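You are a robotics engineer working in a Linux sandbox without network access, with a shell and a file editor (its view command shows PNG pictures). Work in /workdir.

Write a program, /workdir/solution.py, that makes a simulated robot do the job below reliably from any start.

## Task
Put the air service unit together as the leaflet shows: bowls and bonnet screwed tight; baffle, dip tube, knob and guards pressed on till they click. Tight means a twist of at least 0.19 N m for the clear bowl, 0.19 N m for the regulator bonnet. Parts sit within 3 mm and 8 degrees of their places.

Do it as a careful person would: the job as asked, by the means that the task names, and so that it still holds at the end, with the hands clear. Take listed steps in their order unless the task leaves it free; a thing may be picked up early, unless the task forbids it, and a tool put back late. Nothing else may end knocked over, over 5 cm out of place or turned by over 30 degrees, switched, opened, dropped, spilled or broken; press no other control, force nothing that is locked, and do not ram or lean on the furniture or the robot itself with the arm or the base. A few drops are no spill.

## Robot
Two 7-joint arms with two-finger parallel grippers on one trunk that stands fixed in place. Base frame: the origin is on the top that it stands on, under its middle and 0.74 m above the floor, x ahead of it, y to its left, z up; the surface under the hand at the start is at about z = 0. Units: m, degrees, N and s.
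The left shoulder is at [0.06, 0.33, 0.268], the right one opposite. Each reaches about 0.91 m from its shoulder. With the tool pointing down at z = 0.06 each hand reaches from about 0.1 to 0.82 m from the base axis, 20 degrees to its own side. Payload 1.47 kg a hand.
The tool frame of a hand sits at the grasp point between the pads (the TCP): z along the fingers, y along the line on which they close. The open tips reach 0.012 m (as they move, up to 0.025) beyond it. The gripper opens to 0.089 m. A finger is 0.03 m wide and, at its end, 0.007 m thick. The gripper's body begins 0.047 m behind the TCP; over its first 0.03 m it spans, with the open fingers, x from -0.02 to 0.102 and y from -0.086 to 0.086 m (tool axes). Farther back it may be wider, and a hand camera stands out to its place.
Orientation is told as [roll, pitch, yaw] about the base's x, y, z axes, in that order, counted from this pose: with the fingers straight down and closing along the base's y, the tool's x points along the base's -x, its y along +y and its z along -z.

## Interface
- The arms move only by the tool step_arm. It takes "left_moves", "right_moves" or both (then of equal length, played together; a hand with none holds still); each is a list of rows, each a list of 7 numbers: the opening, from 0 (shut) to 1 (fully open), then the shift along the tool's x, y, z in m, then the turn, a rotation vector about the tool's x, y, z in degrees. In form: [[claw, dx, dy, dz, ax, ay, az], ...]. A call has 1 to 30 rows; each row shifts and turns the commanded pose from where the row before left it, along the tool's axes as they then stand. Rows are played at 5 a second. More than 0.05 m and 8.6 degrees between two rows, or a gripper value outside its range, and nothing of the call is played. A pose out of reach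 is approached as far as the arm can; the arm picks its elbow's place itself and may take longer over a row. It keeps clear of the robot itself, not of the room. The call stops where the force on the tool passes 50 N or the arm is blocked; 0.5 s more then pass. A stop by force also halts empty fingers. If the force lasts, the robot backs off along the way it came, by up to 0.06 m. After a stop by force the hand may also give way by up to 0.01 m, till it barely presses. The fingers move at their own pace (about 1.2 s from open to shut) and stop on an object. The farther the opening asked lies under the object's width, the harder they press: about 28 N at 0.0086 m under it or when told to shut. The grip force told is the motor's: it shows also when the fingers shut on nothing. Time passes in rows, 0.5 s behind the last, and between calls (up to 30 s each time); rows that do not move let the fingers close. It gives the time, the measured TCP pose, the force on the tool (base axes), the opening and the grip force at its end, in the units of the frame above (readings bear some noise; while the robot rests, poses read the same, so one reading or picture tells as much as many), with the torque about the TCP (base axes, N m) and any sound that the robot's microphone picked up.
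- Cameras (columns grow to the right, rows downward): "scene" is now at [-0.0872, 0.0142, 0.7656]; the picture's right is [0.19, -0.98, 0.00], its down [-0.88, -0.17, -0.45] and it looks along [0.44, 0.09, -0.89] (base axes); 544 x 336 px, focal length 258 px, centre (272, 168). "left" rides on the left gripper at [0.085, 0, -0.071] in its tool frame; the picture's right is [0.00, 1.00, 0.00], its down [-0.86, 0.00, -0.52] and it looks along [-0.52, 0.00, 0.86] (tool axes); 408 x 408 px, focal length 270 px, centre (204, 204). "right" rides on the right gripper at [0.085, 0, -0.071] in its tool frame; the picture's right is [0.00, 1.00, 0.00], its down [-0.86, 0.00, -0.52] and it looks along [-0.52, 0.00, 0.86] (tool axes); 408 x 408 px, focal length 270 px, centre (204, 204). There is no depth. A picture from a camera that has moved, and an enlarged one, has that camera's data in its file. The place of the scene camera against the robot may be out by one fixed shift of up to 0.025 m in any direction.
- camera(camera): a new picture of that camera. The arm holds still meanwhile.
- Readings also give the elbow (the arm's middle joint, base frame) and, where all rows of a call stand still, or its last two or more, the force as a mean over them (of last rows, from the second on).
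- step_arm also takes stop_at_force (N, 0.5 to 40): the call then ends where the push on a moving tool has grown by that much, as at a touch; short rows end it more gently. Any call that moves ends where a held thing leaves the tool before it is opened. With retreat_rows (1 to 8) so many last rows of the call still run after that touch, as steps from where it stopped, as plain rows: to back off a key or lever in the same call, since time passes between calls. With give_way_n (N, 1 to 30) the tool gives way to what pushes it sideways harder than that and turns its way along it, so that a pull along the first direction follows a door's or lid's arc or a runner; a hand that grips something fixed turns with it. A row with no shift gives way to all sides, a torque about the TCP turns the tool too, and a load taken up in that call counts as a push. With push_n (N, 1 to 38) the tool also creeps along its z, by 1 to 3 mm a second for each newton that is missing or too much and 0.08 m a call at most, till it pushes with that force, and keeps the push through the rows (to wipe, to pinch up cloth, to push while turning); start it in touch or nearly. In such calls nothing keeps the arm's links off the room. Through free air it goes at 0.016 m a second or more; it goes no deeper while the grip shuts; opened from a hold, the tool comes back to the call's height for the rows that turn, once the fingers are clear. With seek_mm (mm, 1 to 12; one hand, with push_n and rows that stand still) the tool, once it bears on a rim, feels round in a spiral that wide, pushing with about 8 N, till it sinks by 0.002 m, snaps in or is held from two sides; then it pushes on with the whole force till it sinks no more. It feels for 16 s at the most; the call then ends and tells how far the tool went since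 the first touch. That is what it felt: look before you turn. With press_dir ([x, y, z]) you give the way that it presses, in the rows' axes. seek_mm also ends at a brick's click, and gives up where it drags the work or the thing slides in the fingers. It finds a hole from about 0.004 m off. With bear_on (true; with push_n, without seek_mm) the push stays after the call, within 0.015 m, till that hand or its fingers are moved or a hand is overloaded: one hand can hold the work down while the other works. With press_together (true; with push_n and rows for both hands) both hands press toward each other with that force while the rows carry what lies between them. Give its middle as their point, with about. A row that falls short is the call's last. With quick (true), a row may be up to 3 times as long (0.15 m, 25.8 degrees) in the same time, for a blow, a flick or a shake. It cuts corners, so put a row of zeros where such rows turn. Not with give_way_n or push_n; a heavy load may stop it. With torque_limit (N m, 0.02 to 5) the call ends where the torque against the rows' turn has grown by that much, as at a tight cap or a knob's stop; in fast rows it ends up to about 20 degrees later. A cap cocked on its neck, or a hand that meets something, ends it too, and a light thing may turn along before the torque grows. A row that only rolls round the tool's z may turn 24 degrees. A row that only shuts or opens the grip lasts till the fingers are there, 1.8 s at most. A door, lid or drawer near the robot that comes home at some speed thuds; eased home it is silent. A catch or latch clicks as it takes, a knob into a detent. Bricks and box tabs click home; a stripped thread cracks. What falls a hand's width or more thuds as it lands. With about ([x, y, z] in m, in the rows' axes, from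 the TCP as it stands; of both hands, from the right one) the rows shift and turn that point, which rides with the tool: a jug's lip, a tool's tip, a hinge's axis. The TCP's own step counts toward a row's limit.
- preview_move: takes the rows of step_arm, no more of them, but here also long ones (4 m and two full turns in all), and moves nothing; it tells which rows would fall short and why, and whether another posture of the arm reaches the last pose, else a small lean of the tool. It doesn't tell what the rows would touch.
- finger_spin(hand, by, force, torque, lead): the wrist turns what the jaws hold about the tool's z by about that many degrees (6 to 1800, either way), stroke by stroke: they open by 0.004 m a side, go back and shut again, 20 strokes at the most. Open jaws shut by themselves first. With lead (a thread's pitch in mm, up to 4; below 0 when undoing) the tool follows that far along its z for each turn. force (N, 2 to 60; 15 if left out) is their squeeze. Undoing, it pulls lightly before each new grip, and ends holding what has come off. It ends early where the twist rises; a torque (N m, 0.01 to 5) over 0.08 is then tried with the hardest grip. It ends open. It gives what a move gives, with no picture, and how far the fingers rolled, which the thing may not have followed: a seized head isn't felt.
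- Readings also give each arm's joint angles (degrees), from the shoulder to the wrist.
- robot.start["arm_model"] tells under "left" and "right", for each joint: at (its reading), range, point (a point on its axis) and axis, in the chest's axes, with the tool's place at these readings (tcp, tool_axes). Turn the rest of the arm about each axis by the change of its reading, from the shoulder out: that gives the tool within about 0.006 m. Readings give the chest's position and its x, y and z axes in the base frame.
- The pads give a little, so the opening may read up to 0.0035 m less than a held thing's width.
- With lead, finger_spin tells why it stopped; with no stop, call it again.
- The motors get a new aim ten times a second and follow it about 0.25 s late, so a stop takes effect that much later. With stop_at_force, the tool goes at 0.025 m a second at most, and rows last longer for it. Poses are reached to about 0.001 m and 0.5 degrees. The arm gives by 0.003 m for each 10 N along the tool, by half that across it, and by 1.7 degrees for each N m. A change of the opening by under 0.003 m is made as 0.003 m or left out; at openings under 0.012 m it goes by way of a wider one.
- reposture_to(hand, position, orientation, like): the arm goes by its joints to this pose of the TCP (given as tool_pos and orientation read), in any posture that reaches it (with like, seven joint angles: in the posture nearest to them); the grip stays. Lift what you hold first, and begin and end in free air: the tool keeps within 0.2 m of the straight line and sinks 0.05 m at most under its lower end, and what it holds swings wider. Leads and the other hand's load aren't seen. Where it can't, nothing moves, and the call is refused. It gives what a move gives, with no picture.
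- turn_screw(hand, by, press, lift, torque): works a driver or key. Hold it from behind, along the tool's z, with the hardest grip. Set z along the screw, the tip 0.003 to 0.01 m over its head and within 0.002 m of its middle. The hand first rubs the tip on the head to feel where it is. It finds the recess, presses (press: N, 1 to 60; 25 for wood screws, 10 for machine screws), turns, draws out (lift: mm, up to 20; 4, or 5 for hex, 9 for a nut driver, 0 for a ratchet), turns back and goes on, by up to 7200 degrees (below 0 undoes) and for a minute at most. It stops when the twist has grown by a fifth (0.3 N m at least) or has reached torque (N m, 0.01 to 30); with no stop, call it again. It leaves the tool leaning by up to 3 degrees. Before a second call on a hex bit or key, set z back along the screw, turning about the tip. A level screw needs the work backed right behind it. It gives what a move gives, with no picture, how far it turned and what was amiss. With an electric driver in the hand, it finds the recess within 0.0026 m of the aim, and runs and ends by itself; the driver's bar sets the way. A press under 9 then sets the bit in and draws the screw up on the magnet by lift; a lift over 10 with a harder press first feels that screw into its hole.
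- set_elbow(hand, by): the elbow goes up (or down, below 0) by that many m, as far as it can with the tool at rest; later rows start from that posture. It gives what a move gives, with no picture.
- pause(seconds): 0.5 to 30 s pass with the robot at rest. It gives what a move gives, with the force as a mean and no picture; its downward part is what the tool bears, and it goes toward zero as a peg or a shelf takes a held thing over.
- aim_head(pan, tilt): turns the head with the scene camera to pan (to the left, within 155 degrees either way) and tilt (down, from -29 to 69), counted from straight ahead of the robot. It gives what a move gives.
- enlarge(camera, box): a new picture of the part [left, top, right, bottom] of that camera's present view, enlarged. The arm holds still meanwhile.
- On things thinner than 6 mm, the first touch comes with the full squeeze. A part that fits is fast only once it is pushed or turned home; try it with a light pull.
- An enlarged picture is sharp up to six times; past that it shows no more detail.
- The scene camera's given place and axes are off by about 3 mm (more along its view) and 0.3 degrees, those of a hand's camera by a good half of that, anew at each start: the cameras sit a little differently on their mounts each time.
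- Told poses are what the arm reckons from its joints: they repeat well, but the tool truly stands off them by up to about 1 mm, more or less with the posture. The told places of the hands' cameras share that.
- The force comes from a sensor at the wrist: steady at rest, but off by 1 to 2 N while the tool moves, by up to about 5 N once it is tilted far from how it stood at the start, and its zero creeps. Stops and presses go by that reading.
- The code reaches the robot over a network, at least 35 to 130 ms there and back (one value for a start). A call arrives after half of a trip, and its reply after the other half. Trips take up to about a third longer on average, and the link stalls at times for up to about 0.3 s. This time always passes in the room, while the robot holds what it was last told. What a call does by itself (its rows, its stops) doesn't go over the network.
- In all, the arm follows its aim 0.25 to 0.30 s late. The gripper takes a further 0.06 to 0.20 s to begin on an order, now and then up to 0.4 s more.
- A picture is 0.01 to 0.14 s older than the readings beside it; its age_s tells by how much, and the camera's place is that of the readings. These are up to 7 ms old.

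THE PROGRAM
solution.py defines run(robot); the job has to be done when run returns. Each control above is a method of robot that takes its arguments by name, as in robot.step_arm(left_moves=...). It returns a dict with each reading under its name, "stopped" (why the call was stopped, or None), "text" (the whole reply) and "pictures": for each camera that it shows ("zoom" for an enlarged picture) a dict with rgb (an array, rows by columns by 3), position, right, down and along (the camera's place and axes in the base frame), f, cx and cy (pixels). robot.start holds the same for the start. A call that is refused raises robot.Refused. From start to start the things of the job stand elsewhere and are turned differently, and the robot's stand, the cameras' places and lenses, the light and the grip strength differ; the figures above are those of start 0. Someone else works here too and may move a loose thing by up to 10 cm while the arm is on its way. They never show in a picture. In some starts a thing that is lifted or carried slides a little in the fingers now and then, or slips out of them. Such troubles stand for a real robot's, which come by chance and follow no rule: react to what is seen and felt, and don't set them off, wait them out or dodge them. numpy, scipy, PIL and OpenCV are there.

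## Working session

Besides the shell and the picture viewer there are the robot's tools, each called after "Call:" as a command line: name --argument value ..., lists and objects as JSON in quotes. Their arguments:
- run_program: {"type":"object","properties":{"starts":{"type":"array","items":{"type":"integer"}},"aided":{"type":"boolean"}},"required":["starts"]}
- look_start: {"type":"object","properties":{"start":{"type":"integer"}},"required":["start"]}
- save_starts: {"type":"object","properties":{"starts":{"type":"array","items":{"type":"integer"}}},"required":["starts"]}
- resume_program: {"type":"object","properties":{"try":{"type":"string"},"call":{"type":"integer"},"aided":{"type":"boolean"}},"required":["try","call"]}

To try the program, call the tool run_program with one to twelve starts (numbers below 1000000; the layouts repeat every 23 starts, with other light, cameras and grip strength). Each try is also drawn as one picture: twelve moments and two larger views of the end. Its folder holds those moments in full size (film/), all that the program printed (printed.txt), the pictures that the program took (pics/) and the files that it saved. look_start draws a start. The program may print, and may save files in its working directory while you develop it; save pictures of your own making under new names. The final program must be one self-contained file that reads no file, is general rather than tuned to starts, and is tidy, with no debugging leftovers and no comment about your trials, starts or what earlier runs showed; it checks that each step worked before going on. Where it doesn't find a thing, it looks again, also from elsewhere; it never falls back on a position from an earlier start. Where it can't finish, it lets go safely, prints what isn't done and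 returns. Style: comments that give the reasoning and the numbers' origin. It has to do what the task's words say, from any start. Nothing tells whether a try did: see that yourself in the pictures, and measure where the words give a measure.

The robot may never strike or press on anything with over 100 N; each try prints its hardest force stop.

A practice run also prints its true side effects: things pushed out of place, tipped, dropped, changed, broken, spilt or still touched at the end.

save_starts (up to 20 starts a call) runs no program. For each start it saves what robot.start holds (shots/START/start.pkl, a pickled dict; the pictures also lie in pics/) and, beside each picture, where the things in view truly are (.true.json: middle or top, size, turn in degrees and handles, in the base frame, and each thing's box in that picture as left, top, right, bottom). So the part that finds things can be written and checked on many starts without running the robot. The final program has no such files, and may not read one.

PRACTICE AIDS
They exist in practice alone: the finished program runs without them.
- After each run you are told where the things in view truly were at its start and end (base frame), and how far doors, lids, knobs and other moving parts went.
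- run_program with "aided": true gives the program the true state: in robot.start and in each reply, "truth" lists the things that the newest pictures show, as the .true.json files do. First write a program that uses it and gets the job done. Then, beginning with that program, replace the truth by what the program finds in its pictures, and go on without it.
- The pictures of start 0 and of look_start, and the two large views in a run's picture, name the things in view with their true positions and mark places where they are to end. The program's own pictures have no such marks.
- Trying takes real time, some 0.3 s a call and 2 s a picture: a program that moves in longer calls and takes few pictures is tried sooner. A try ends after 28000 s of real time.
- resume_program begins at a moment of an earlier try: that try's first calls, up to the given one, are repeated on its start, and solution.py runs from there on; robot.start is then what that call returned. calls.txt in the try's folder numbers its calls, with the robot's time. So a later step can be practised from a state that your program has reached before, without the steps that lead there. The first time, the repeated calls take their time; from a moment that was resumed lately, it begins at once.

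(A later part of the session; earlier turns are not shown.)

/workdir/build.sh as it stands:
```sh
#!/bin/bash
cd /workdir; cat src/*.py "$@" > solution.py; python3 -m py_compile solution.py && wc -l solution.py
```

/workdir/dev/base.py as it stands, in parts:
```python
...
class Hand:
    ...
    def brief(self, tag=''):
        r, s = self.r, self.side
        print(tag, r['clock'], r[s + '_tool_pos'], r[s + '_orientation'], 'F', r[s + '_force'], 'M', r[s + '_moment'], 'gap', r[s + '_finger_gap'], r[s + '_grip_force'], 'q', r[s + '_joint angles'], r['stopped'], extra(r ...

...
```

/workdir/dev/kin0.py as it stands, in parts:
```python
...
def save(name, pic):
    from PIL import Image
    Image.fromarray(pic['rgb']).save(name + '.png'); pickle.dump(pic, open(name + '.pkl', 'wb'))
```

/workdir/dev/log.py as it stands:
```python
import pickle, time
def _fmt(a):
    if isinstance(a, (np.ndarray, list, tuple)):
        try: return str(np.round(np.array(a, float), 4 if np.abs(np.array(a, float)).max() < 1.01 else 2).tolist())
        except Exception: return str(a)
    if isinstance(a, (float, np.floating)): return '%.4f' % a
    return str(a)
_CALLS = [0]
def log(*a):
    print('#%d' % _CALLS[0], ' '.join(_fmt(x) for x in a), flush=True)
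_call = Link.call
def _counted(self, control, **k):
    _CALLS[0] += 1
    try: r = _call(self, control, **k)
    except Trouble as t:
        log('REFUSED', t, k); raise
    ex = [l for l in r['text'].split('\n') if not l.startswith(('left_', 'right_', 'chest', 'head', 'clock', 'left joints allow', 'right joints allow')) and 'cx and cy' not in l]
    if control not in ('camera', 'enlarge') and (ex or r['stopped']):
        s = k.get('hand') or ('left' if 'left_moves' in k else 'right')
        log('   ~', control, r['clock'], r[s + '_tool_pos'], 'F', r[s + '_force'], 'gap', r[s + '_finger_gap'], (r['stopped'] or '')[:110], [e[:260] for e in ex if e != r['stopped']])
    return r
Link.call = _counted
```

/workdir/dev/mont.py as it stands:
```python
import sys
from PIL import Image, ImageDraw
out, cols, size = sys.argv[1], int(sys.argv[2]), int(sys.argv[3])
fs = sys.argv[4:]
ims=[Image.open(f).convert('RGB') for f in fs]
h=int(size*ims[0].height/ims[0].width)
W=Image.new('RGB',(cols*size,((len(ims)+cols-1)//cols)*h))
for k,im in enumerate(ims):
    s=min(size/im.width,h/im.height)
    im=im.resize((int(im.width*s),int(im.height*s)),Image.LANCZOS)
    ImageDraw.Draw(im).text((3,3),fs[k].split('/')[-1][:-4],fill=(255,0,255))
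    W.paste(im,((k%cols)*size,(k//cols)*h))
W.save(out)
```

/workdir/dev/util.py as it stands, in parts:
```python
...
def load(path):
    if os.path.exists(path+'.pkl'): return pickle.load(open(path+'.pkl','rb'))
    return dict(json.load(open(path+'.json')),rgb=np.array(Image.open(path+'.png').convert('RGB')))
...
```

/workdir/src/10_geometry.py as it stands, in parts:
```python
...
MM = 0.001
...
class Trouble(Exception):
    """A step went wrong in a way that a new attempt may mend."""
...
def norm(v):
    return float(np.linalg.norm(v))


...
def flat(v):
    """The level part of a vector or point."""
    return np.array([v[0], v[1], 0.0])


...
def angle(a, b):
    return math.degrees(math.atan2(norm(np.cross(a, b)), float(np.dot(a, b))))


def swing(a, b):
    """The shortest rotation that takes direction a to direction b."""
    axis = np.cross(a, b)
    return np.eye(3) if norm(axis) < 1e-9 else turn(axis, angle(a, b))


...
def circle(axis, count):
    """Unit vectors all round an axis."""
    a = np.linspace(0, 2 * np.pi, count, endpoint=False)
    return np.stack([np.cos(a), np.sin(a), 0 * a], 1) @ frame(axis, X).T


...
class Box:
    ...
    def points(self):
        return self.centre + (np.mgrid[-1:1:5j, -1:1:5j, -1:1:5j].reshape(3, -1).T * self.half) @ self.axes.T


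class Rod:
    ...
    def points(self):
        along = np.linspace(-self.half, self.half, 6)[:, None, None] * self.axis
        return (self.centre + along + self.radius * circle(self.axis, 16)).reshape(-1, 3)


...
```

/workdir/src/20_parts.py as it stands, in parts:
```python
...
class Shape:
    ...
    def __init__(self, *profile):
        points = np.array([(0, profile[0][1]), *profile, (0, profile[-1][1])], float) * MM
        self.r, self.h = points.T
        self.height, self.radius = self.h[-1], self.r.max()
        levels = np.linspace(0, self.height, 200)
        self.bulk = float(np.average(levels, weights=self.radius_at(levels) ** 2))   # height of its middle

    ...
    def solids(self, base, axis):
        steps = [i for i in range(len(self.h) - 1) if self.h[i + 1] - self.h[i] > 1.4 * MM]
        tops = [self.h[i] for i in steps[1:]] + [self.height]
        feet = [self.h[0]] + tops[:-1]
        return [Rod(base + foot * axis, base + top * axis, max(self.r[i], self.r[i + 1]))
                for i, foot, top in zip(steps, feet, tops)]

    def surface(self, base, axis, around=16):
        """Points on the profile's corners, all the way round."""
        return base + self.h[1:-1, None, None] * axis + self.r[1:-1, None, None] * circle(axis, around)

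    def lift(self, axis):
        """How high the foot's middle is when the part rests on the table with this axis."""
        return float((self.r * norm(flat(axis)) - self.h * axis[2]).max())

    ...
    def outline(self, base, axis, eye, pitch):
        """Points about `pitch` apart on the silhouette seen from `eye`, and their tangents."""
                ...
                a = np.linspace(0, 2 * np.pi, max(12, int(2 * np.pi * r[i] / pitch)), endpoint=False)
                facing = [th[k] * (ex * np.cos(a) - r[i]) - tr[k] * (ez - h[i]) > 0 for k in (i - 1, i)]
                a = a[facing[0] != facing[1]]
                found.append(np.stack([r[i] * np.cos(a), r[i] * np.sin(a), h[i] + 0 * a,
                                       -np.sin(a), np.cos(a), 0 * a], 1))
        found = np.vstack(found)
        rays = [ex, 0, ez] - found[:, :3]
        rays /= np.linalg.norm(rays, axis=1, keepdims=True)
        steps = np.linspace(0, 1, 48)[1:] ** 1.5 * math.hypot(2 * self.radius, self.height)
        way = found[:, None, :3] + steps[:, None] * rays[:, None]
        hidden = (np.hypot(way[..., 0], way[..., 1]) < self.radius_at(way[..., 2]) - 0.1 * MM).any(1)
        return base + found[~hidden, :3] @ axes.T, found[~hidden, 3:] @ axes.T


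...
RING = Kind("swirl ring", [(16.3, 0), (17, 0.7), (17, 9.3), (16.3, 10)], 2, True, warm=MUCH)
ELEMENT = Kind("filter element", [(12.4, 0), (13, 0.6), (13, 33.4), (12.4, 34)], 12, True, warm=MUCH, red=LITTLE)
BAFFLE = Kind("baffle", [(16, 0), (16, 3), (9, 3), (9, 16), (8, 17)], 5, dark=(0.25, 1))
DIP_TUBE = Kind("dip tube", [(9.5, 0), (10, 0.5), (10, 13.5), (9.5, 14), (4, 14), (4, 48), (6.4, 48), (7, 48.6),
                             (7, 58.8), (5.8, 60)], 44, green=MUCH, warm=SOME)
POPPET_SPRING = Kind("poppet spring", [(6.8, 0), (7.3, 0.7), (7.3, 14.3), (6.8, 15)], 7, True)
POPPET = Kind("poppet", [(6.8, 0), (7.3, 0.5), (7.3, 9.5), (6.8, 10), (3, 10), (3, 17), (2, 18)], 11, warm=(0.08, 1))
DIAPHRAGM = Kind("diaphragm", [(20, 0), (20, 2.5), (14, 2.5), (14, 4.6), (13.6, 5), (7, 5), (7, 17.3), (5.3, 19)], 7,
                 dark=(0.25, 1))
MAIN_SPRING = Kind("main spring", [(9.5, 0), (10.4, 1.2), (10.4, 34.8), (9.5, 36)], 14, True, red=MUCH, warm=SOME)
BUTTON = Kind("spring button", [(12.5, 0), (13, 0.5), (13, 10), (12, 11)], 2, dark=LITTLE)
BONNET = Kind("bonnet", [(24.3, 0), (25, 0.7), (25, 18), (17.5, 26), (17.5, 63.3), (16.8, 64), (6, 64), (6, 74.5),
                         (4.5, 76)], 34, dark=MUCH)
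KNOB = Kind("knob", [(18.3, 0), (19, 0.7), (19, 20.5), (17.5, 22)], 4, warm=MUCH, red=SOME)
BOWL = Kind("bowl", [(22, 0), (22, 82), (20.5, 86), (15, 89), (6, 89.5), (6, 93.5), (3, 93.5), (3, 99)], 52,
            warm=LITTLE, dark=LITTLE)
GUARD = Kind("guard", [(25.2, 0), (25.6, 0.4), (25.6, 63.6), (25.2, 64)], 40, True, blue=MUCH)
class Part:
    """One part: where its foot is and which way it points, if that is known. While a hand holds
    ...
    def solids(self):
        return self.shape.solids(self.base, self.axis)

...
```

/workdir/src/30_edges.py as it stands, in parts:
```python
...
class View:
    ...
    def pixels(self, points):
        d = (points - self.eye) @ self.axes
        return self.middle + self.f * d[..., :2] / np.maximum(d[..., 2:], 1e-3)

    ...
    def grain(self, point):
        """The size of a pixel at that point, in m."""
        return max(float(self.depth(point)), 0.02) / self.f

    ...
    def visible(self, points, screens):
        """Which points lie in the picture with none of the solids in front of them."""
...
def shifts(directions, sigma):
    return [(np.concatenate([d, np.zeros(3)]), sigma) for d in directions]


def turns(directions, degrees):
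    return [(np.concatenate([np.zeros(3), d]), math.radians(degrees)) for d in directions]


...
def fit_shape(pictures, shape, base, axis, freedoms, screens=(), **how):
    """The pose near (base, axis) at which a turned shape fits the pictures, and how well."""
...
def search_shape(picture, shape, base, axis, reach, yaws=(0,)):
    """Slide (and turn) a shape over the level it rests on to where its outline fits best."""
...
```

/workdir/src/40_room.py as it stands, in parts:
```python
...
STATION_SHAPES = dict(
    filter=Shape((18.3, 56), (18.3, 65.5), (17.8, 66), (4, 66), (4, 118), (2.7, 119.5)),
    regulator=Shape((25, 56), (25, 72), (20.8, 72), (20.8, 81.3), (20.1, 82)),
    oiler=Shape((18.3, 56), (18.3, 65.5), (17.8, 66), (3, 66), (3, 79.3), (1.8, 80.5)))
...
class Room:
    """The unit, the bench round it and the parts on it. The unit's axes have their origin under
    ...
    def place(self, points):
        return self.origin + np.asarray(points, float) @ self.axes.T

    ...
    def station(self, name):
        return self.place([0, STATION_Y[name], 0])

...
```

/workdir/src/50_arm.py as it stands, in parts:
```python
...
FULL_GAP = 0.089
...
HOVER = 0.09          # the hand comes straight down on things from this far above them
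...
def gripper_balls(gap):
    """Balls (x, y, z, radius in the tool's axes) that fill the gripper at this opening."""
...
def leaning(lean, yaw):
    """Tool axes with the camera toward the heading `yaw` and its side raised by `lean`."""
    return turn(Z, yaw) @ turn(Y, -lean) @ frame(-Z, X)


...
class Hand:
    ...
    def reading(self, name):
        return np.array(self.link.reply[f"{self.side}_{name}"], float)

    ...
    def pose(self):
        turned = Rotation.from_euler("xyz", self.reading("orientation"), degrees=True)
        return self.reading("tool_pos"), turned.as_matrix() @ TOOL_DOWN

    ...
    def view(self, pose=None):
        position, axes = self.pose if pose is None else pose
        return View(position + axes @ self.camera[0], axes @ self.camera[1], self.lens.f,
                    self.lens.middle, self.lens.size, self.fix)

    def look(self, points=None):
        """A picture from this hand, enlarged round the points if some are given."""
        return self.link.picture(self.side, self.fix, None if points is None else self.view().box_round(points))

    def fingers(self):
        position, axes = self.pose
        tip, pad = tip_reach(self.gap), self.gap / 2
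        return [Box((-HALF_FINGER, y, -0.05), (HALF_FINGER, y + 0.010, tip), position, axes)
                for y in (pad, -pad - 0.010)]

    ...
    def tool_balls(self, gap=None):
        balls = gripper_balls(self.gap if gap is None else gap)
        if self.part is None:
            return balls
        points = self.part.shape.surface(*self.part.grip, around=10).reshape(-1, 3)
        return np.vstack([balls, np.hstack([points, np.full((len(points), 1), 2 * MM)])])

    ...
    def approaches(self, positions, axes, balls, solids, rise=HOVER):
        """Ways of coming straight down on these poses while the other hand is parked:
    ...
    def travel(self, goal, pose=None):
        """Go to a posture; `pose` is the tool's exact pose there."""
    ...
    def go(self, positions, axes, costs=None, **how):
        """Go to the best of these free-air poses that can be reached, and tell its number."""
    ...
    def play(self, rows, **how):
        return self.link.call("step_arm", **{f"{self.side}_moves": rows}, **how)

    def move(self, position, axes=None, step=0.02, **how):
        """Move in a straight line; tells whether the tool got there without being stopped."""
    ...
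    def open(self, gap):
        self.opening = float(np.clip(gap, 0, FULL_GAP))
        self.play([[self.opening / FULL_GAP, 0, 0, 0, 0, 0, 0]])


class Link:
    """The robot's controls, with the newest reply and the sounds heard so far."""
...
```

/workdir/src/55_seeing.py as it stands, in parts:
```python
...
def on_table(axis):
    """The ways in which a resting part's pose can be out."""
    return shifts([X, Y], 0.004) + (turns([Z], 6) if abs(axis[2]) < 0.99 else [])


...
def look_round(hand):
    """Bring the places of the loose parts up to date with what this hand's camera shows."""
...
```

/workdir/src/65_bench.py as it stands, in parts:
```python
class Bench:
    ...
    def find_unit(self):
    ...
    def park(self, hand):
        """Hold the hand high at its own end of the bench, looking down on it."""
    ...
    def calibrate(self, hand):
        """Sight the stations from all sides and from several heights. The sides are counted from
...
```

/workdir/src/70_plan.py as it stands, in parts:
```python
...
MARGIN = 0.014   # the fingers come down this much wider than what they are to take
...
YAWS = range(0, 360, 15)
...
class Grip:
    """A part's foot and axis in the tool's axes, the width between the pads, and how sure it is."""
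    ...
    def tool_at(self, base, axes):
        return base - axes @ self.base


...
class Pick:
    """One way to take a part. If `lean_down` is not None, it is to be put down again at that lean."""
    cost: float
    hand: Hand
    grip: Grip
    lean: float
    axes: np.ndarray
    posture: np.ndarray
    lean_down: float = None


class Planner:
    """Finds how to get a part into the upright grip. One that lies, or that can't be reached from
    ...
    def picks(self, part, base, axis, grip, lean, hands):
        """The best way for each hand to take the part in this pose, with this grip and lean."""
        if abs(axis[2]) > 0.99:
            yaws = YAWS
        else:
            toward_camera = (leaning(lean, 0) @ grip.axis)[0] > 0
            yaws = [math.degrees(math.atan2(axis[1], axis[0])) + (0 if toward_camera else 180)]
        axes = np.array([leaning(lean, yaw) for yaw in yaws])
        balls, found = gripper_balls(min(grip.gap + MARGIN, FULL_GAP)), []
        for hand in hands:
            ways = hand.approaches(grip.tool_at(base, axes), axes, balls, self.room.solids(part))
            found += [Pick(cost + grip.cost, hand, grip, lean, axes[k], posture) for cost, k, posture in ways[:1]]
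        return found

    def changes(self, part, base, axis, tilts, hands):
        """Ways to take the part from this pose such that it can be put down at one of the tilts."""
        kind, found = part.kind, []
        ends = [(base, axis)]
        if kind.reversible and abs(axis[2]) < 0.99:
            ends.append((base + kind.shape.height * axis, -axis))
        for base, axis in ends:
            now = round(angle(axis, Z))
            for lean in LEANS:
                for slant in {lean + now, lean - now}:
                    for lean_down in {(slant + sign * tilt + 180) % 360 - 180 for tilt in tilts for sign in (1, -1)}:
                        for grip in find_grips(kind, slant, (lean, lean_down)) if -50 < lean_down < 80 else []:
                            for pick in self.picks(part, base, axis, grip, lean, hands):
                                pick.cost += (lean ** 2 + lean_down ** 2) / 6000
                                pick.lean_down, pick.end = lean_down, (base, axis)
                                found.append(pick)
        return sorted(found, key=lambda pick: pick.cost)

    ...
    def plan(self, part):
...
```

```bash
cd /workdir && cat > src/80_handling.py <<'EOF'
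# ---------------------------------------------------------------- handling parts

SQUEEZE = 0.009   # an opening this far under a part's width gives the full grip
TOUCH = 4.0       # N; above what the force reading is off by while the tool moves


class Handler(Bench):
    """Finds parts, takes them and puts them down."""

    def __init__(self, robot):
        super().__init__(robot)
        self.planner = None

    def set_up(self, kinds):
        self.find_unit()
        self.room.parts = [Part(kind) for kind in kinds]
        self.planner = Planner(self.room, self.hands)
        for hand in sorted(self.hands, key=lambda hand: hand.chain.mirror * self.room.origin[1]):
            self.calibrate(hand)
        for hand in self.hands:
            self.park(hand)

    # -- finding

    def missing(self):
        return [part for part in self.room.parts if part.base is None]

    def look_down_on(self, spot, yaw):
        for hand in sorted(self.hands, key=lambda hand: norm(hand.chain.points[0] - spot)):
            offs = np.array([0, 30, -30, 60, -60, 90, -90] * 2)
            axes = np.array([leaning(lean, yaw + off) for lean, off in zip([25] * 7 + [0] * 7, offs)])
            positions = spot - axes @ (hand.camera[0] + 0.4 * hand.camera[1][:, 2])
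            try:
                self.park(hand.other)
                hand.go(positions, axes, costs=np.abs(offs) / 90 + np.repeat([0, 0.3], 7))
                return look_round(hand)
            except Trouble:
                continue

    def survey(self, near=None):
        """Look over the mat, from more and more places, till every part is accounted for."""
        if near is not None and self.missing():
            self.look_down_on(flat(near), 0)
        for hand in self.hands:
            if self.missing():
                self.park(hand)
                look_round(hand)
        spots = [(0.1, -0.38), (0.1, 0.38), (0.1, 0), (-0.15, 0), (-0.2, -0.2), (-0.2, 0.2), (-0.2, -0.47), (-0.2, 0.47)]
        for yaw in (0, 90, -90):
            for x, y in spots:
                if self.missing():
                    self.look_down_on(self.room.place([x, y, 0]), yaw)
        if self.missing():
            raise Trouble("not to be found: " + ", ".join(part.kind.name for part in self.missing()))

    def measure(self, hand, part):
        """Refine a resting part's pose with an enlarged picture."""
        picture = hand.look(part.middle() + (0.012 + 0.55 * part.shape.diagonal) * circle(part.middle() - hand.view().eye, 8))
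        yaws = (0,) if abs(part.axis[2]) > 0.99 else (-4, 0, 4)
        base, axis = search_shape(picture, part.shape, part.base, part.axis, 0.006, yaws)
        base, axis, share = fit_shape([picture], part.shape, base, axis, on_table(axis), hand.fingers(), widths=(8, 6, 4, 3, 2))
        log("measure", part.kind.name, (base - part.base) * 1000, angle(axis, part.axis), share, base * 1000)
        if share < 0.3:
            part.base = None
            raise Trouble(f"the {part.kind.name} is not as it seemed")
        part.base, part.axis = base, axis

    # -- taking and putting down

    def take(self, part, pick):
        hand, grip = pick.hand, pick.grip
        self.park(hand.other)
        hand.open(grip.gap + MARGIN)
        part.base, part.axis = pick.end
        axes = pick.axes
        hand.travel(pick.posture, (grip.tool_at(part.base, axes) + HOVER * Z, axes))
        places = [other.base for other in self.room.parts]
        look_round(hand)
        if any(other.base is not place for other, place in zip(self.room.parts, places)):
            raise Trouble("things have moved")
        for rise in (0.035, 0):
            self.measure(hand, part)
            if abs(part.axis[2]) < 0.99:
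                axes = swing(flat(axes @ grip.axis), flat(part.axis)) @ axes
            if not hand.move(grip.tool_at(part.base, axes) + rise * Z, axes, step=0.005, stop_at_force=TOUCH):
                part.base = None
                raise Trouble(f"the fingers met something on the way to the {part.kind.name}")
        hand.open(grip.gap - SQUEEZE)
        log("gripped", part.kind.name, hand.gap * 1000, grip.gap * 1000, hand.reading("grip_force"), (hand.pose[0] - hand.aim[0]) * 1000, hand.reading("force"))
        if not -0.004 < hand.gap - grip.gap < 0.002:
            part.base = None
            raise Trouble(f"the fingers did not close on the {part.kind.name} as they should")
        position, axes = hand.pose
        part.grip = Grip((part.base - position) @ axes * [1, 0, 1], grip.axis, grip.gap)
        hand.part, part.hand = part, hand
        hand.move(hand.aim[0] + HOVER * Z, step=0.015)
        self.check_grip(hand)

    def check_grip(self, hand):
        """See how the part sits in the fingers now."""
        part, (position, axes) = hand.part, hand.pose
        if hand.gap < part.grip.gap - 0.0045:
            hand.part = part.hand = part.base = None
            raise Trouble(f"the {part.kind.name} slipped out of the fingers")
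        base, axis = position + axes @ part.grip.base, axes @ part.grip.axis
        middle = base + axis * part.shape.height / 2
        picture = hand.look(middle + (0.008 + 0.55 * part.shape.diagonal) * circle(middle - hand.view().eye, 8))
        freedoms = shifts(axes.T[::2], 0.002) + turns([axes[:, 1]], 3)
        base, axis, share = fit_shape([picture], part.shape, base, axis, freedoms, hand.fingers(), widths=(10, 7, 5, 3, 2))
        log("in hand", part.kind.name, ((base - position) @ axes - part.grip.base) * 1000, angle(axis @ axes, part.grip.axis), share, hand.gap * 1000)
        keep(picture, part.shape, position + axes @ part.grip.base, axes @ part.grip.axis, base, axis, hand.fingers())

    def let_go(self, hand):
        """Open the fingers round the held part and rise from it."""
        part, (position, axes) = hand.part, hand.pose
        part.base, part.axis = position + axes @ part.grip.base, axes @ part.grip.axis
        hand.open(part.grip.gap + MARGIN)
        hand.part = part.hand = None
        hand.move(hand.aim[0] + HOVER * Z, step=0.015)

    def put_down(self, hand, lean):
        part = hand.part
        way = self.planner.put_down(part, hand, part.grip, lean, hand.pose[0])
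        if way is None:
            raise Trouble(f"there is no spot for the {part.kind.name}")
        position, axes, posture = way
        hand.travel(posture, (position + HOVER * Z, axes))
        self.check_grip(hand)
        hand.move(position + 0.015 * Z, step=0.005, stop_at_force=TOUCH)
        hand.move(position - 0.004 * Z, step=0.002, stop_at_force=TOUCH)
        log("put down", part.kind.name, (hand.pose[0] - position) * 1000, hand.reading("force"))
        self.let_go(hand)
        tilt = min(part.kind.rests, key=lambda rest: abs(rest - angle(part.axis, Z)))
        part.axis = Z if tilt == 0 else swing(Z, flat(part.axis)) @ Z * math.sin(math.radians(tilt)) + Z * math.cos(math.radians(tilt))
        part.base = flat(part.base) + part.shape.lift(part.axis) * Z

    def fetch(self, part):
        """Get the part to hang upright from a hand; returns the hand."""
        for _ in range(4):
            self.survey()
            pick = self.planner.plan(part)
            log("plan", part.kind.name, pick.hand.side, pick.cost, pick.lean, pick.lean_down, pick.grip.base * 1000, pick.grip.gap * 1000, pick.posture)
            self.take(part, pick)
            if pick.lean_down is None:
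                return pick.hand
            self.put_down(pick.hand, pick.lean_down)
        raise Trouble(f"the {part.kind.name} won't stand up")


EOF
cat > src/90_job.py <<'EOF'
# ---------------------------------------------------------------- the job

@dataclass
class Step:
    kind: Kind
    station: str
    seat: float      # height of the part's foot when it is home, in mm
    how: str = "set"


STEPS = [Step(RING, "filter", 66), Step(ELEMENT, "filter", 76), Step(BAFFLE, "filter", 110, "press"),
         Step(DIP_TUBE, "oiler", 66, "press"),
         Step(POPPET_SPRING, "regulator", 58), Step(POPPET, "regulator", 72), Step(DIAPHRAGM, "regulator", 82),
         Step(MAIN_SPRING, "regulator", 87), Step(BUTTON, "regulator", 120), Step(BONNET, "regulator", 72, "screw"),
         Step(KNOB, "regulator", 138, "press"),
         Step(BOWL, "filter", 56, "screw"), Step(BOWL, "oiler", 56, "screw"),
         Step(GUARD, "filter", 56, "press"), Step(GUARD, "oiler", 56, "press")]


class Fitter(Handler):
    def top_of(self, station):
        """The height of the highest thing on a station."""
        centre = self.room.station(station)
        return max([STATION_SHAPES[station].height] + [part.base[2] + part.shape.height for part in self.room.parts
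                                                       if part.fitted and norm(flat(part.base - centre)) < 0.02])

    def bring_over(self, hand, step):
        """Carry the held part to just over its station; returns the tool's position with the part home."""
        part = hand.part
        seat = hand.stations[step.station] + step.seat * MM * Z
        rise = self.top_of(step.station) - seat[2] + 0.03
        axes = np.array([leaning(0, yaw) for yaw in YAWS])
        positions = part.grip.tool_at(seat, axes)
        beside = [solid for solid in self.room.solids() if norm(flat(solid.centre - seat)) > 0.02 and solid.reach < 0.1 or solid.reach > 0.2]
        ways = hand.approaches(positions, axes, gripper_balls(part.grip.gap + 0.008), beside, rise)
        if not ways:
            raise Trouble(f"the {hand.side} hand can't reach the {step.station}")
        _, k, posture = ways[0]
        hand.travel(posture, (positions[k] + rise * Z, axes[k]))
        self.check_grip(hand)
        return positions[k]

    def do(self, step):
        part = next(part for part in self.room.parts if part.kind is step.kind and not part.fitted)
        hand = self.fetch(part)
        home = self.bring_over(hand, step)
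        bottom = home[2] if step.kind is not POPPET_SPRING else home[2] + 0.018
        hand.move(flat(home) + (hand.aim[0][2] - 0.02) * Z, step=0.005, stop_at_force=TOUCH)
        hand.move(flat(home) + (bottom - 0.004) * Z, step=0.002, stop_at_force=TOUCH)
        log("lowered", part.kind.name, (hand.pose[0] - home) * 1000, hand.reading("force"), hand.reading("moment"))
        if step.how == "press":
            hand.move(flat(home) + (bottom - 0.015) * Z, step=0.001, stop_at_force=28)
            log("pressed", part.kind.name, (hand.pose[0] - home) * 1000, hand.reading("force"), hand.reading("moment"))
            self.check_grip(hand)
        if step.how == "screw":
            raise Trouble("stop")
        self.let_go(hand)
        part.base, part.axis, part.fitted = self.room.station(step.station) + step.seat * MM * Z, Z, True
        hand.look(part.middle() + 0.05 * circle(Z, 8))
        truth(part)


EOF
python3 - <<'EOF'
def sub(path, old, new):
    s=open(path).read(); assert s.count(old)==1,(path,old,s.count(old)); open(path,'w').write(s.replace(old,new))
sub('src/20_parts.py','''        self.height, self.radius = self.h[-1], self.r.max()
''','''        self.height, self.radius = self.h[-1], self.r.max()
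        self.diagonal = math.hypot(2 * self.radius, self.height)
''')
sub('src/20_parts.py','** 1.5 * math.hypot(2 * self.radius, self.height)','** 1.5 * self.diagonal')
sub('src/50_arm.py','self.part.shape.surface(*self.part.grip, around=10)','self.part.shape.surface(self.part.grip.base, self.part.grip.axis, 10)')
sub('src/70_plan.py','''    posture: np.ndarray
    lean_down''','''    posture: np.ndarray
    end: tuple
    lean_down''')
sub('src/70_plan.py','axes[k], posture) for cost','axes[k], posture, (base, axis)) for cost')
sub('src/70_plan.py','pick.lean_down, pick.end = lean_down, (base, axis)','pick.lean_down = lean_down')
EOF
cat >> dev/log.py <<'EOF'
_LINK = [None]
_init = Link.__init__
def _init2(self, robot):
    _init(self, robot); _LINK[0] = self
Link.__init__ = _init2
def truth(part):
    tr = _LINK[0].reply.get('truth')
    if tr:
        for t in (tr['things'] if isinstance(tr, dict) else tr):
            if np.linalg.norm(np.array(t['centre'][:2]) - part.base[:2]) < 0.03: log('   TRUE', t['name'], np.array(t['centre']) * 1000, np.array(t['foot_top_z']) * 1000, t['tilt'])
def keep(picture, shape, base0, axis0, base, axis, screens):
    from PIL import Image
    im = picture.rgb.copy()
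    for b, a, c in ((base0, axis0, (255, 255, 0)), (base, axis, (255, 0, 255))):
        pts, _ = shape.outline(b, a, picture.eye, 5 * picture.grain(b)); pts = pts[picture.visible(pts, screens)]
        for u, v in picture.pixels(pts): im[int(v) - 1:int(v) + 1, int(u) - 1:int(u) + 1] = c
    Image.fromarray(im).save('k%03d.png' % _CALLS[0])
    pickle.dump(dict(told=dict(position=picture.eye, right=picture.axes[:, 0], down=picture.axes[:, 1], along=picture.axes[:, 2], f=picture.f, cx=picture.middle[0], cy=picture.middle[1], rgb=picture.rgb),
        profile=np.stack([shape.r, shape.h], 1)[1:-1] * 1000, base=base0, axis=axis0, boxes=[s.__dict__ for s in screens]), open('k%03d.pkl' % _CALLS[0], 'wb'))
def save_state(f):
    if not hasattr(f, 'room') or f.room is None: return
    pickle.dump(dict(origin=f.room.origin, axes=f.room.axes, hands=[dict(fix=h.fix, stations=h.stations, parked=h.parked, aim=h.aim, opening=h.opening, camera=h.camera, lens=(h.lens.f, h.lens.middle, h.lens.size), chain=h.chain.__dict__) for h in f.hands],
        parts=[dict(kind=p.kind.name, base=p.base, axis=p.axis, fitted=p.fitted, hand=p.hand and p.hand.side, grip=p.grip and p.grip.__dict__) for p in f.room.parts]), open('state%03d.pkl' % _CALLS[0], 'wb'))
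EOF
cat > dev/e7.py <<'EOF'
def run(robot):
    f=Fitter(robot)
    f.set_up([s.kind for s in STEPS])
    try:
        for s in STEPS:
            save_state(f)
            f.do(s)
    except Trouble as t:
        log('TROUBLE',t)
    save_state(f)
EOF
./build.sh dev/log.py dev/e7.py
```

```text
1656 solution.py
```

Call:
run_program --starts '[1]' --aided true

```text
start 1: the program ran to its end; ended at 141 s after 133 calls; force stops 0; side effects: none; picture: runs/012_start1/film.png
truly, at the start (base frame, m): swirl ring middle [0.444, 0.126, 0.005], turned 136.0 degrees; filter element middle [0.231, 0.245, 0.017], turned -8.0 degrees; poppet spring middle [0.49, -0.34, 0.008], turned -66.0 degrees; brass poppet middle [0.368, -0.414, 0.009], turned 42.0 degrees; regulator diaphragm middle [0.261, 0.074, 0.01], turned 53.0 degrees; main spring middle [0.11, -0.014, 0.018], turned -66.0 degrees; spring button middle [0.423, -0.122, 0.006], turned -125.0 degrees; filter baffle middle [0.386, 0.337, 0.009], turned 111.0 degrees; clear bowl middle [0.419, 0.024, 0.022], turned 75.0 degrees; bowl guard middle [0.472, 0.22, 0.026], turned -63.0 degrees; clear bowl middle [0.234, -0.068, 0.022], turned -67.0 degrees; bowl guard middle [0.237, 0.17, 0.026], turned -128.0 degrees; regulator knob middle [0.431, -0.25, 0.011], turned -159.0 degrees; dip tube middle [0.427, -0.344, 0.009], turned -119.0 degrees; leaflet middle [0.627, -0.06, 0.133], turned -90.0 degrees
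truly, at the end (base frame, m): swirl ring middle [0.347, 0.028, 0.071], turned 137.0 degrees; filter element middle [0.348, 0.028, 0.093], turned -72.0 degrees; poppet spring middle [0.49, -0.34, 0.008], turned -66.0 degrees; regulator diaphragm middle [0.261, 0.074, 0.01], turned 53.0 degrees; main spring middle [0.11, -0.014, 0.018], turned -66.0 degrees; spring button middle [0.423, -0.122, 0.006], turned -125.0 degrees; filter baffle middle [0.348, 0.028, 0.12], turned 20.0 degrees; clear bowl middle [0.419, 0.024, 0.022], turned 75.0 degrees; bowl guard middle [0.472, 0.22, 0.026], turned -63.0 degrees; clear bowl middle [0.234, -0.068, 0.022], turned -67.0 degrees; bowl guard middle [0.237, 0.17, 0.026], turned -128.0 degrees; regulator knob middle [0.431, -0.25, 0.011], turned -159.0 degrees; dip tube middle [0.439, -0.381, 0.009], turned -21.0 degrees; leaflet middle [0.627, -0.06, 0.133], turned -90.0 degrees; stroke adjuster middle [0.368, -0.745, 0.036], turned -90.0 degrees
ent 26.0000 26.0000 23.2 [0.4192, 0.2748, -0.5544] [-0.3, -0.2, 0.1]
#96 in hand filter element [-0.06, -0.0, 1.08] 2.6866 0.8088 26.0000
#98 in hand filter element [0.27, 0.0, -1.76] 5.6140 0.2179 26.0000
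#100    ~ step_arm 95.6000 [0.3485, 0.0275, 0.1548] F [-1.0, -0.4, 0.0] gap 0.0260 stopped in row 8 (right hand): the force on the tool changed by as much as was asked; the commanded pose now l []
#100 lowered filter element [-0.29, 0.29, 41.98] [-1.0, -0.4, 0.0] [0.01, 0.01, 0.01]
#103    TRUE swirl ring [347.0, 28.0, 71.0] [66.0, 76.0] 0
#103    TRUE filter element [348.0, 28.0, 93.0] [76.0, 110.0] 0
#103 plan baffle left 0.0974 0 None [0.0, 0.0, 30.7] 18.0000 [-1.15, -18.6, 0.0, 155.09, -0.01, 43.51, 43.85]
#108 measure baffle [0.1472, -0.1421, 0.0] 0.0000 0.9593 [384.19, 336.42, 0.0]
#110 measure baffle [-0.2148, -0.4627, 0.0] 0.0000 0.9577 [383.98, 335.95, 0.0]
#112 gripped baffle 18.0000 18.0000 20.3 [-0.5776, -0.0544, -0.7] [0.1, 0.8, 0.0]
#114 in hand baffle [0.0479, 0.0, 0.239] 0.7217 0.7876 18.0000
#116 in hand baffle [-1.24, -0.0, 0.95] 2.4419 0.3243 18.0000
#118    ~ step_arm 118.5000 [0.3463, 0.0284, 0.1476] F [0.2, 1.0, 0.3] gap 0.0180 stopped in row 9 (left hand): the force on the tool changed by as much as was asked; the commanded pose now li []
#118 lowered baffle [-0.3, -0.18, 7.61] [0.2, 1.0, 0.3] [-0.11, 0.03, 0.0]
#119    ~ step_arm 122.2000 [0.3469, 0.0283, 0.1468] F [-0.3, 1.2, 0.7] gap 0.0180 stopped in row 15 (left hand): the force on the tool changed by as much as was asked; the commanded pose now l []
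#119 pressed baffle [0.3, -0.28, 6.81] [-0.3, 1.2, 0.7] [-0.01, -0.01, 0.0]
#120 in hand baffle [0.2371, -0.0, -0.0286] 0.3513 0.4256 18.0000
#123    TRUE swirl ring [347.0, 28.0, 71.0] [66.0, 76.0] 0
#123    TRUE filter element [348.0, 28.0, 93.0] [76.0, 110.0] 0
#123    TRUE filter baffle [348.0, 28.0, 120.0] [112.0, 129.0] 0
#123 plan dip tube right 2.3819 -30 64 [-38.45, 0.0, 45.75] 14.0000 [-19.52, -12.75, 0.0, 153.07, 45.11, 44.16, 64.78]
#128 measure dip tube [-0.7769, -0.3057, 0.0] 0.1782 0.9805 [441.74, -318.97, 11.08]
#130 measure dip tube [0.1789, 0.5129, 0.0] 0.0115 0.9726 [441.92, -318.45, 11.08]
#132 gripped dip tube 14.1000 14.0000 23.4 [0.49, 0.11, 1.12] [-0.3, -0.3, -0.1]
#133    ~ step_arm 141.0000 [0.4158, -0.3679, 0.1149] F [-0.4, -0.5, -0.2] gap 0.0040 stopped in row 6 (right hand): the held thing left the tool; the commanded pose is now the measured one []
#133 TROUBLE the dip tube slipped out of the fingers
```

```bash
cd /workdir && cut -c1-230 runs/012_start1/printed.txt | sed -n '1,48p'; ls runs/012_start1/k*.png; python3 dev/mont.py pics/a.png 4 400 runs/012_start1/k*.png
```

```text
#1 unit 0.8511 [0.3545, -0.0801, -0.0094] [1.0, 0.0, 0.0] 0.9901
#24 calibrate right 14 [0.97, -0.12, -2.08] [-0.202, -0.131, -0.122] [348.78, -61.42, -0.18] [1.0, -0.0009, 0.0] 0.6419
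#47 calibrate left 15 [0.7604, -0.8908, -0.705] [0.0935, -0.0915, 0.0308] [346.94, -60.17, -0.01] [1.0, -0.001, 0.0] 0.4994
#50 identify [0.4692, 0.2169, 0.01] 0.0452 0.9830 guard [0.4424, 0.2051, 0.0256] [0.8942, 0.4477, 0.0] True
#51 identify [0.4435, 0.1262, 0.01] 0.0222 0.9395 swirl ring [0.443, 0.1253, 0.0] [0.0, 0.0, 1.0] True
#52 identify [0.416, 0.013, 0.01] 0.0650 0.9159 bowl [0.4048, -0.0244, 0.022] [0.2624, 0.9649, 0.0] True
#53 identify [0.3863, 0.335, 0.01] 0.0169 0.9727 baffle [0.384, 0.3366, 0.0] [0.0, 0.0, 1.0] True
#54 identify [0.2638, 0.0766, 0.01] 0.0202 0.9771 diaphragm [0.2595, 0.0735, 0.0] [0.0, 0.0, 1.0] True
#55 identify [0.2242, 0.1661, 0.01] 0.0545 0.9751 guard [0.2626, 0.1526, 0.0256] [-0.8469, 0.5318, 0.0] True
#56 identify [0.2219, -0.0766, 0.01] 0.0601 0.8564 bowl [0.2109, -0.0231, 0.022] [0.4411, -0.8975, 0.0] True
#57 identify [0.2233, 0.2431, 0.01] 0.0275 0.9688 filter element [0.2297, 0.2441, 0.0] [0.0, 0.0, 1.0] True
#59 identify [0.4894, -0.3408, 0.01] 0.0105 0.8372 poppet spring [0.491, -0.3412, -0.0] [0.0, 0.0, 1.0] True
#60 identify [0.4323, -0.2489, 0.01] 0.0272 0.9525 knob [0.4323, -0.2509, -0.0] [0.0, 0.0, 1.0] True
#61 identify [0.4298, -0.3419, 0.01] 0.0373 0.9190 dip tube [0.4425, -0.3187, 0.0111] [-0.4787, -0.8752, -0.0698] True
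#62 identify [0.4243, -0.1264, 0.01] 0.0204 0.9433 spring button [0.4246, -0.1236, -0.0] [0.0, 0.0, 1.0] True
#63 identify [0.3687, -0.4152, 0.01] 0.0120 0.8383 poppet [0.3688, -0.4153, 0.0] [0.0, 0.0, 1.0] True
#64 identify [0.164, -0.4781, 0.01] 0.0477 0.8763 bonnet [0.1971, -0.4787, 0.0275] [-0.9837, 0.0882, -0.1564] True
#65 identify [0.1031, -0.0068, 0.01] 0.0365 0.9137 main spring [0.1112, -0.0156, -0.0] [0.0, 0.0, 1.0] True
#65 plan swirl ring left 0.0912 0 None [0.0, 0.0, 27.12] 34.0000 [28.13, 2.65, 0.0, 133.72, -0.0, 43.62, -1.88]
#69 measure swirl ring [0.2713, 0.239, 0.0] 0.0000 0.6421 [443.25, 125.52, 0.0]
#71 measure swirl ring [-0.1158, 0.0161, 0.0] 0.0000 0.6324 [443.13, 125.54, 0.0]
#73 gripped swirl ring 33.7000 34.0000 23.3 [-0.1325, -0.4408, -0.5151] [0.5, 0.5, 0.4]
#75 in hand swirl ring [-1.34, 0.0, 1.08] 2.6154 0.2810 33.7000
#78 in hand swirl ring [-0.7246, -0.0, 0.6545] 1.7368 0.1705 33.7000
#81    ~ step_arm 72.0000 [0.3472, 0.0284, 0.0926] F [0.5, 0.5, 0.6] gap 0.0337 stopped in row 4 (left hand): the force on the tool changed by as much as was asked; the commanded pose now li []
#81 lowered swirl ring [0.2242, 0.1418, 0.0069] [0.5, 0.5, 0.6] [-0.02, 0.03, -0.02]
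#84    TRUE swirl ring [347.0, 28.0, 71.0] [66.0, 76.0] 0
#84 plan filter element right 0.1503 0 None [0.0, 0.0, 37.55] 26.0000 [73.5, 30.2, 0.0, 92.63, -0.0, 57.17, -31.5]
#90 measure filter element [2.47, -0.75, 0.0] 0.0000 0.9929 [232.21, 243.33, 0.0]
#92 measure filter element [-0.1282, 0.0912, 0.0] 0.0000 0.9965 [232.08, 243.43, 0.0]
#94 gripped filter element 26.0000 26.0000 23.2 [0.4192, 0.2748, -0.5544] [-0.3, -0.2, 0.1]
#96 in hand filter element [-0.06, -0.0, 1.08] 2.6866 0.8088 26.0000
#98 in hand filter element [0.27, 0.0, -1.76] 5.6140 0.2179 26.0000
#100    ~ step_arm 95.6000 [0.3485, 0.0275, 0.1548] F [-1.0, -0.4, 0.0] gap 0.0260 stopped in row 8 (right hand): the force on the tool changed by as much as was asked; the commanded pose now l []
#100 lowered filter element [-0.29, 0.29, 41.98] [-1.0, -0.4, 0.0] [0.01, 0.01, 0.01]
#103    TRUE swirl ring [347.0, 28.0, 71.0] [66.0, 76.0] 0
#103    TRUE filter element [348.0, 28.0, 93.0] [76.0, 110.0] 0
#103 plan baffle left 0.0974 0 None [0.0, 0.0, 30.7] 18.0000 [-1.15, -18.6, 0.0, 155.09, -0.01, 43.51, 43.85]
#108 measure baffle [0.1472, -0.1421, 0.0] 0.0000 0.9593 [384.19, 336.42, 0.0]
#110 measure baffle [-0.2148, -0.4627, 0.0] 0.0000 0.9577 [383.98, 335.95, 0.0]
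#112 gripped baffle 18.0000 18.0000 20.3 [-0.5776, -0.0544, -0.7] [0.1, 0.8, 0.0]
#114 in hand baffle [0.0479, 0.0, 0.239] 0.7217 0.7876 18.0000
#116 in hand baffle [-1.24, -0.0, 0.95] 2.4419 0.3243 18.0000
#118    ~ step_arm 118.5000 [0.3463, 0.0284, 0.1476] F [0.2, 1.0, 0.3] gap 0.0180 stopped in row 9 (left hand): the force on the tool changed by as much as was asked; the commanded pose now li []
#118 lowered baffle [-0.3, -0.18, 7.61] [0.2, 1.0, 0.3] [-0.11, 0.03, 0.0]
#119    ~ step_arm 122.2000 [0.3469, 0.0283, 0.1468] F [-0.3, 1.2, 0.7] gap 0.0180 stopped in row 15 (left hand): the force on the tool changed by as much as was asked; the commanded pose now l []
#119 pressed baffle [0.3, -0.28, 6.81] [-0.3, 1.2, 0.7] [-0.01, -0.01, 0.0]
#120 in hand baffle [0.2371, -0.0, -0.0286] 0.3513 0.4256 18.0000
runs/012_start1/k075.png
runs/012_start1/k078.png
runs/012_start1/k096.png
runs/012_start1/k098.png
runs/012_start1/k114.png
runs/012_start1/k116.png
runs/012_start1/k120.png
```

View /workdir/pics/a.png

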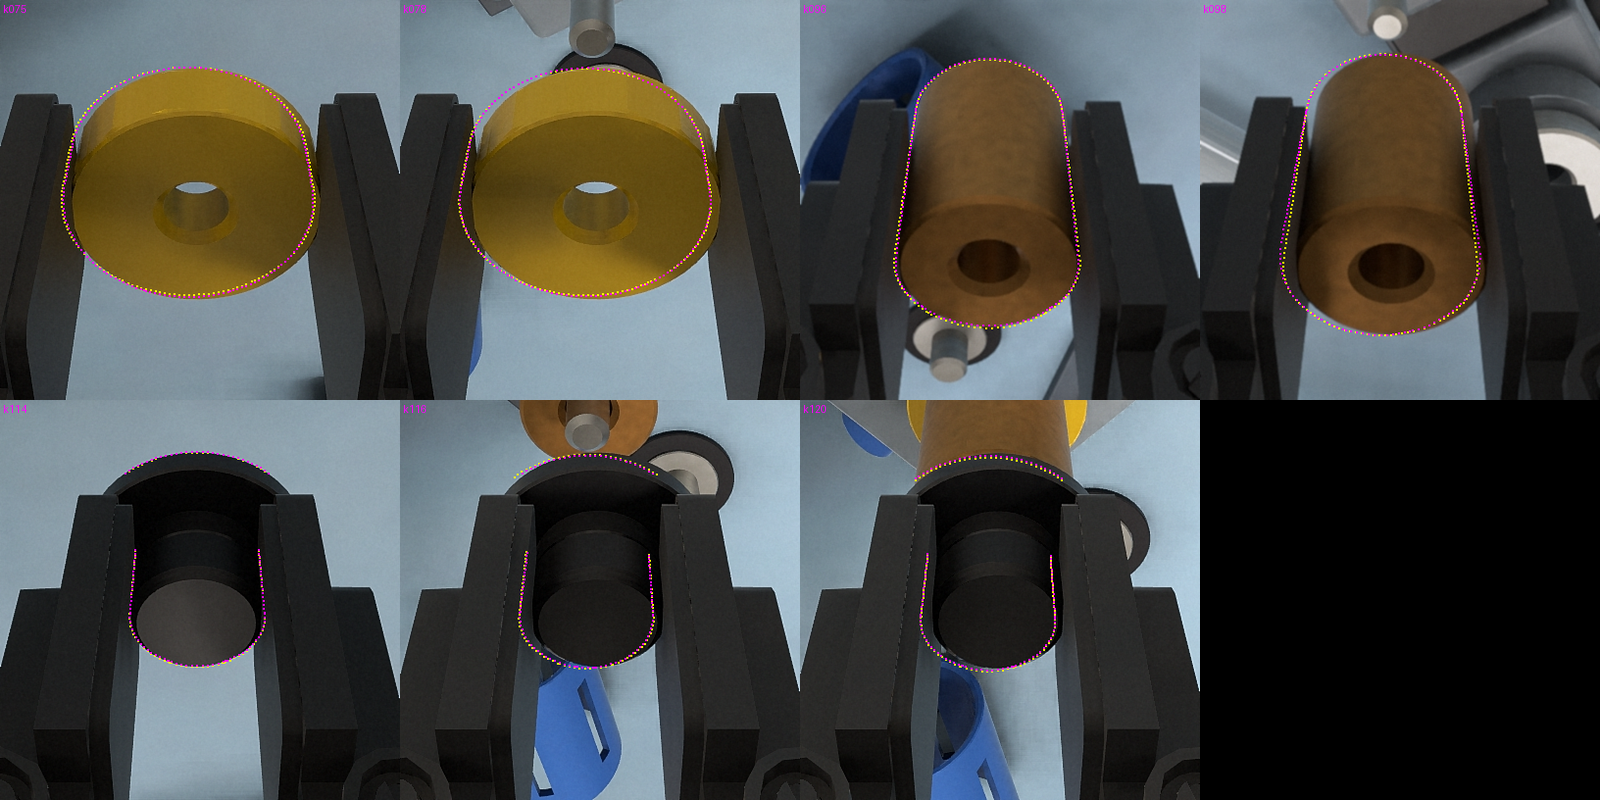

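```bash
cd /workdir && cat >> dev/log.py <<'EOF'
def load_state(robot, path, start):
    first = pickle.load(open('/workdir/shots/%d/start.pkl' % start, 'rb')); s = pickle.load(open('/workdir/runs/' + path + '.pkl', 'rb'))
    now = robot.start
    class R: start = first
    f = Fitter(R); f.link.robot = robot; f.link.reply = {**first, **now}
    _CALLS[0] = int(path[-3:])
    f.room = Room(s['origin'], s['axes']); f.planner = Planner(f.room, f.hands)
    for h, d in zip(f.hands, s['hands']):
        h.room, h.fix, h.stations, h.parked, h.aim, h.opening = f.room, d['fix'], d['stations'], d['parked'], d['aim'], d['opening']
    K = {k.name: k for k in globals().values() if isinstance(k, Kind)}
    for d in s['parts']:
        p = Part(K[d['kind']]); p.base, p.axis, p.fitted = d['base'], d['axis'], d['fitted']
        if d['hand']: p.hand = f.hands[d['hand'] == 'right']; p.hand.part = p; p.grip = Grip(**d['grip'])
        f.room.parts.append(p)
    return f
def show(r):
    log('TEXT', [l for l in r['text'].split('\n') if not l.startswith(('left_', 'right_', 'chest', 'head', 'left joints allow', 'right joints allow'))], [k for k in r if not k.startswith(('left_', 'right_'))])
EOF
python3 - <<'EOF'
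def sub(path, old, new):
    s=open(path).read(); assert s.count(old)==1,(path,old,s.count(old)); open(path,'w').write(s.replace(old,new))
sub('src/80_handling.py','''        freedoms = shifts(axes.T[::2]''','''        position, axes = hand.pose
        base, axis = position + axes @ part.grip.base, axes @ part.grip.axis
        freedoms = shifts([axes[:, 1]], 0.0005) + shifts(axes.T[::2]''')
sub('dev/log.py',"(r['stopped'] or '')[:110]","(r['stopped'] or '').replace('the force on the tool changed by as much as was asked','FORCE').replace('the commanded pose now','cmd')[:130]")
EOF
cat > dev/e8.py <<'EOF'
def run(robot):
    f=load_state(robot,'012_start1/state103',1)
    step=STEPS[2]
    part=[p for p in f.room.parts if p.kind is step.kind][0]
    hand=f.fetch(part); home=f.bring_over(hand,step)
    hand.move(home+0.012*Z,step=0.004,stop_at_force=TOUCH)
    still=[hand.opening/FULL_GAP,0,0,0,0,0,0]
    for n in (8,15,22,30,36):
        r=hand.play([still]*10,push_n=n); show(r); log(n,(hand.pose[0]-home)*1000,hand.reading('force'))
        part.base=hand.pose[0]; hand.look(); truth(part)
    hand.aim=hand.pose
    f.check_grip(hand); f.let_go(hand); part.fitted=True; hand.look(); truth(part)
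    part=[p for p in f.room.parts if p.kind is DIP_TUBE][0]
    f.room.parts[2].base=f.room.station('filter')+0.11*Z
    pick=f.planner.plan(part); hand=pick.hand
    mv=hand.move
    def slow(pos,axes=None,**k):
        if hand.part is None: return mv(pos,axes,**k)
        for i in range(6):
            mv(hand.aim[0]+0.015*Z,step=0.005); f.check_grip(hand)
    hand.move=slow
    f.take(part,pick)
EOF
./build.sh dev/log.py dev/e8.py
```

```text
1687 solution.py
```

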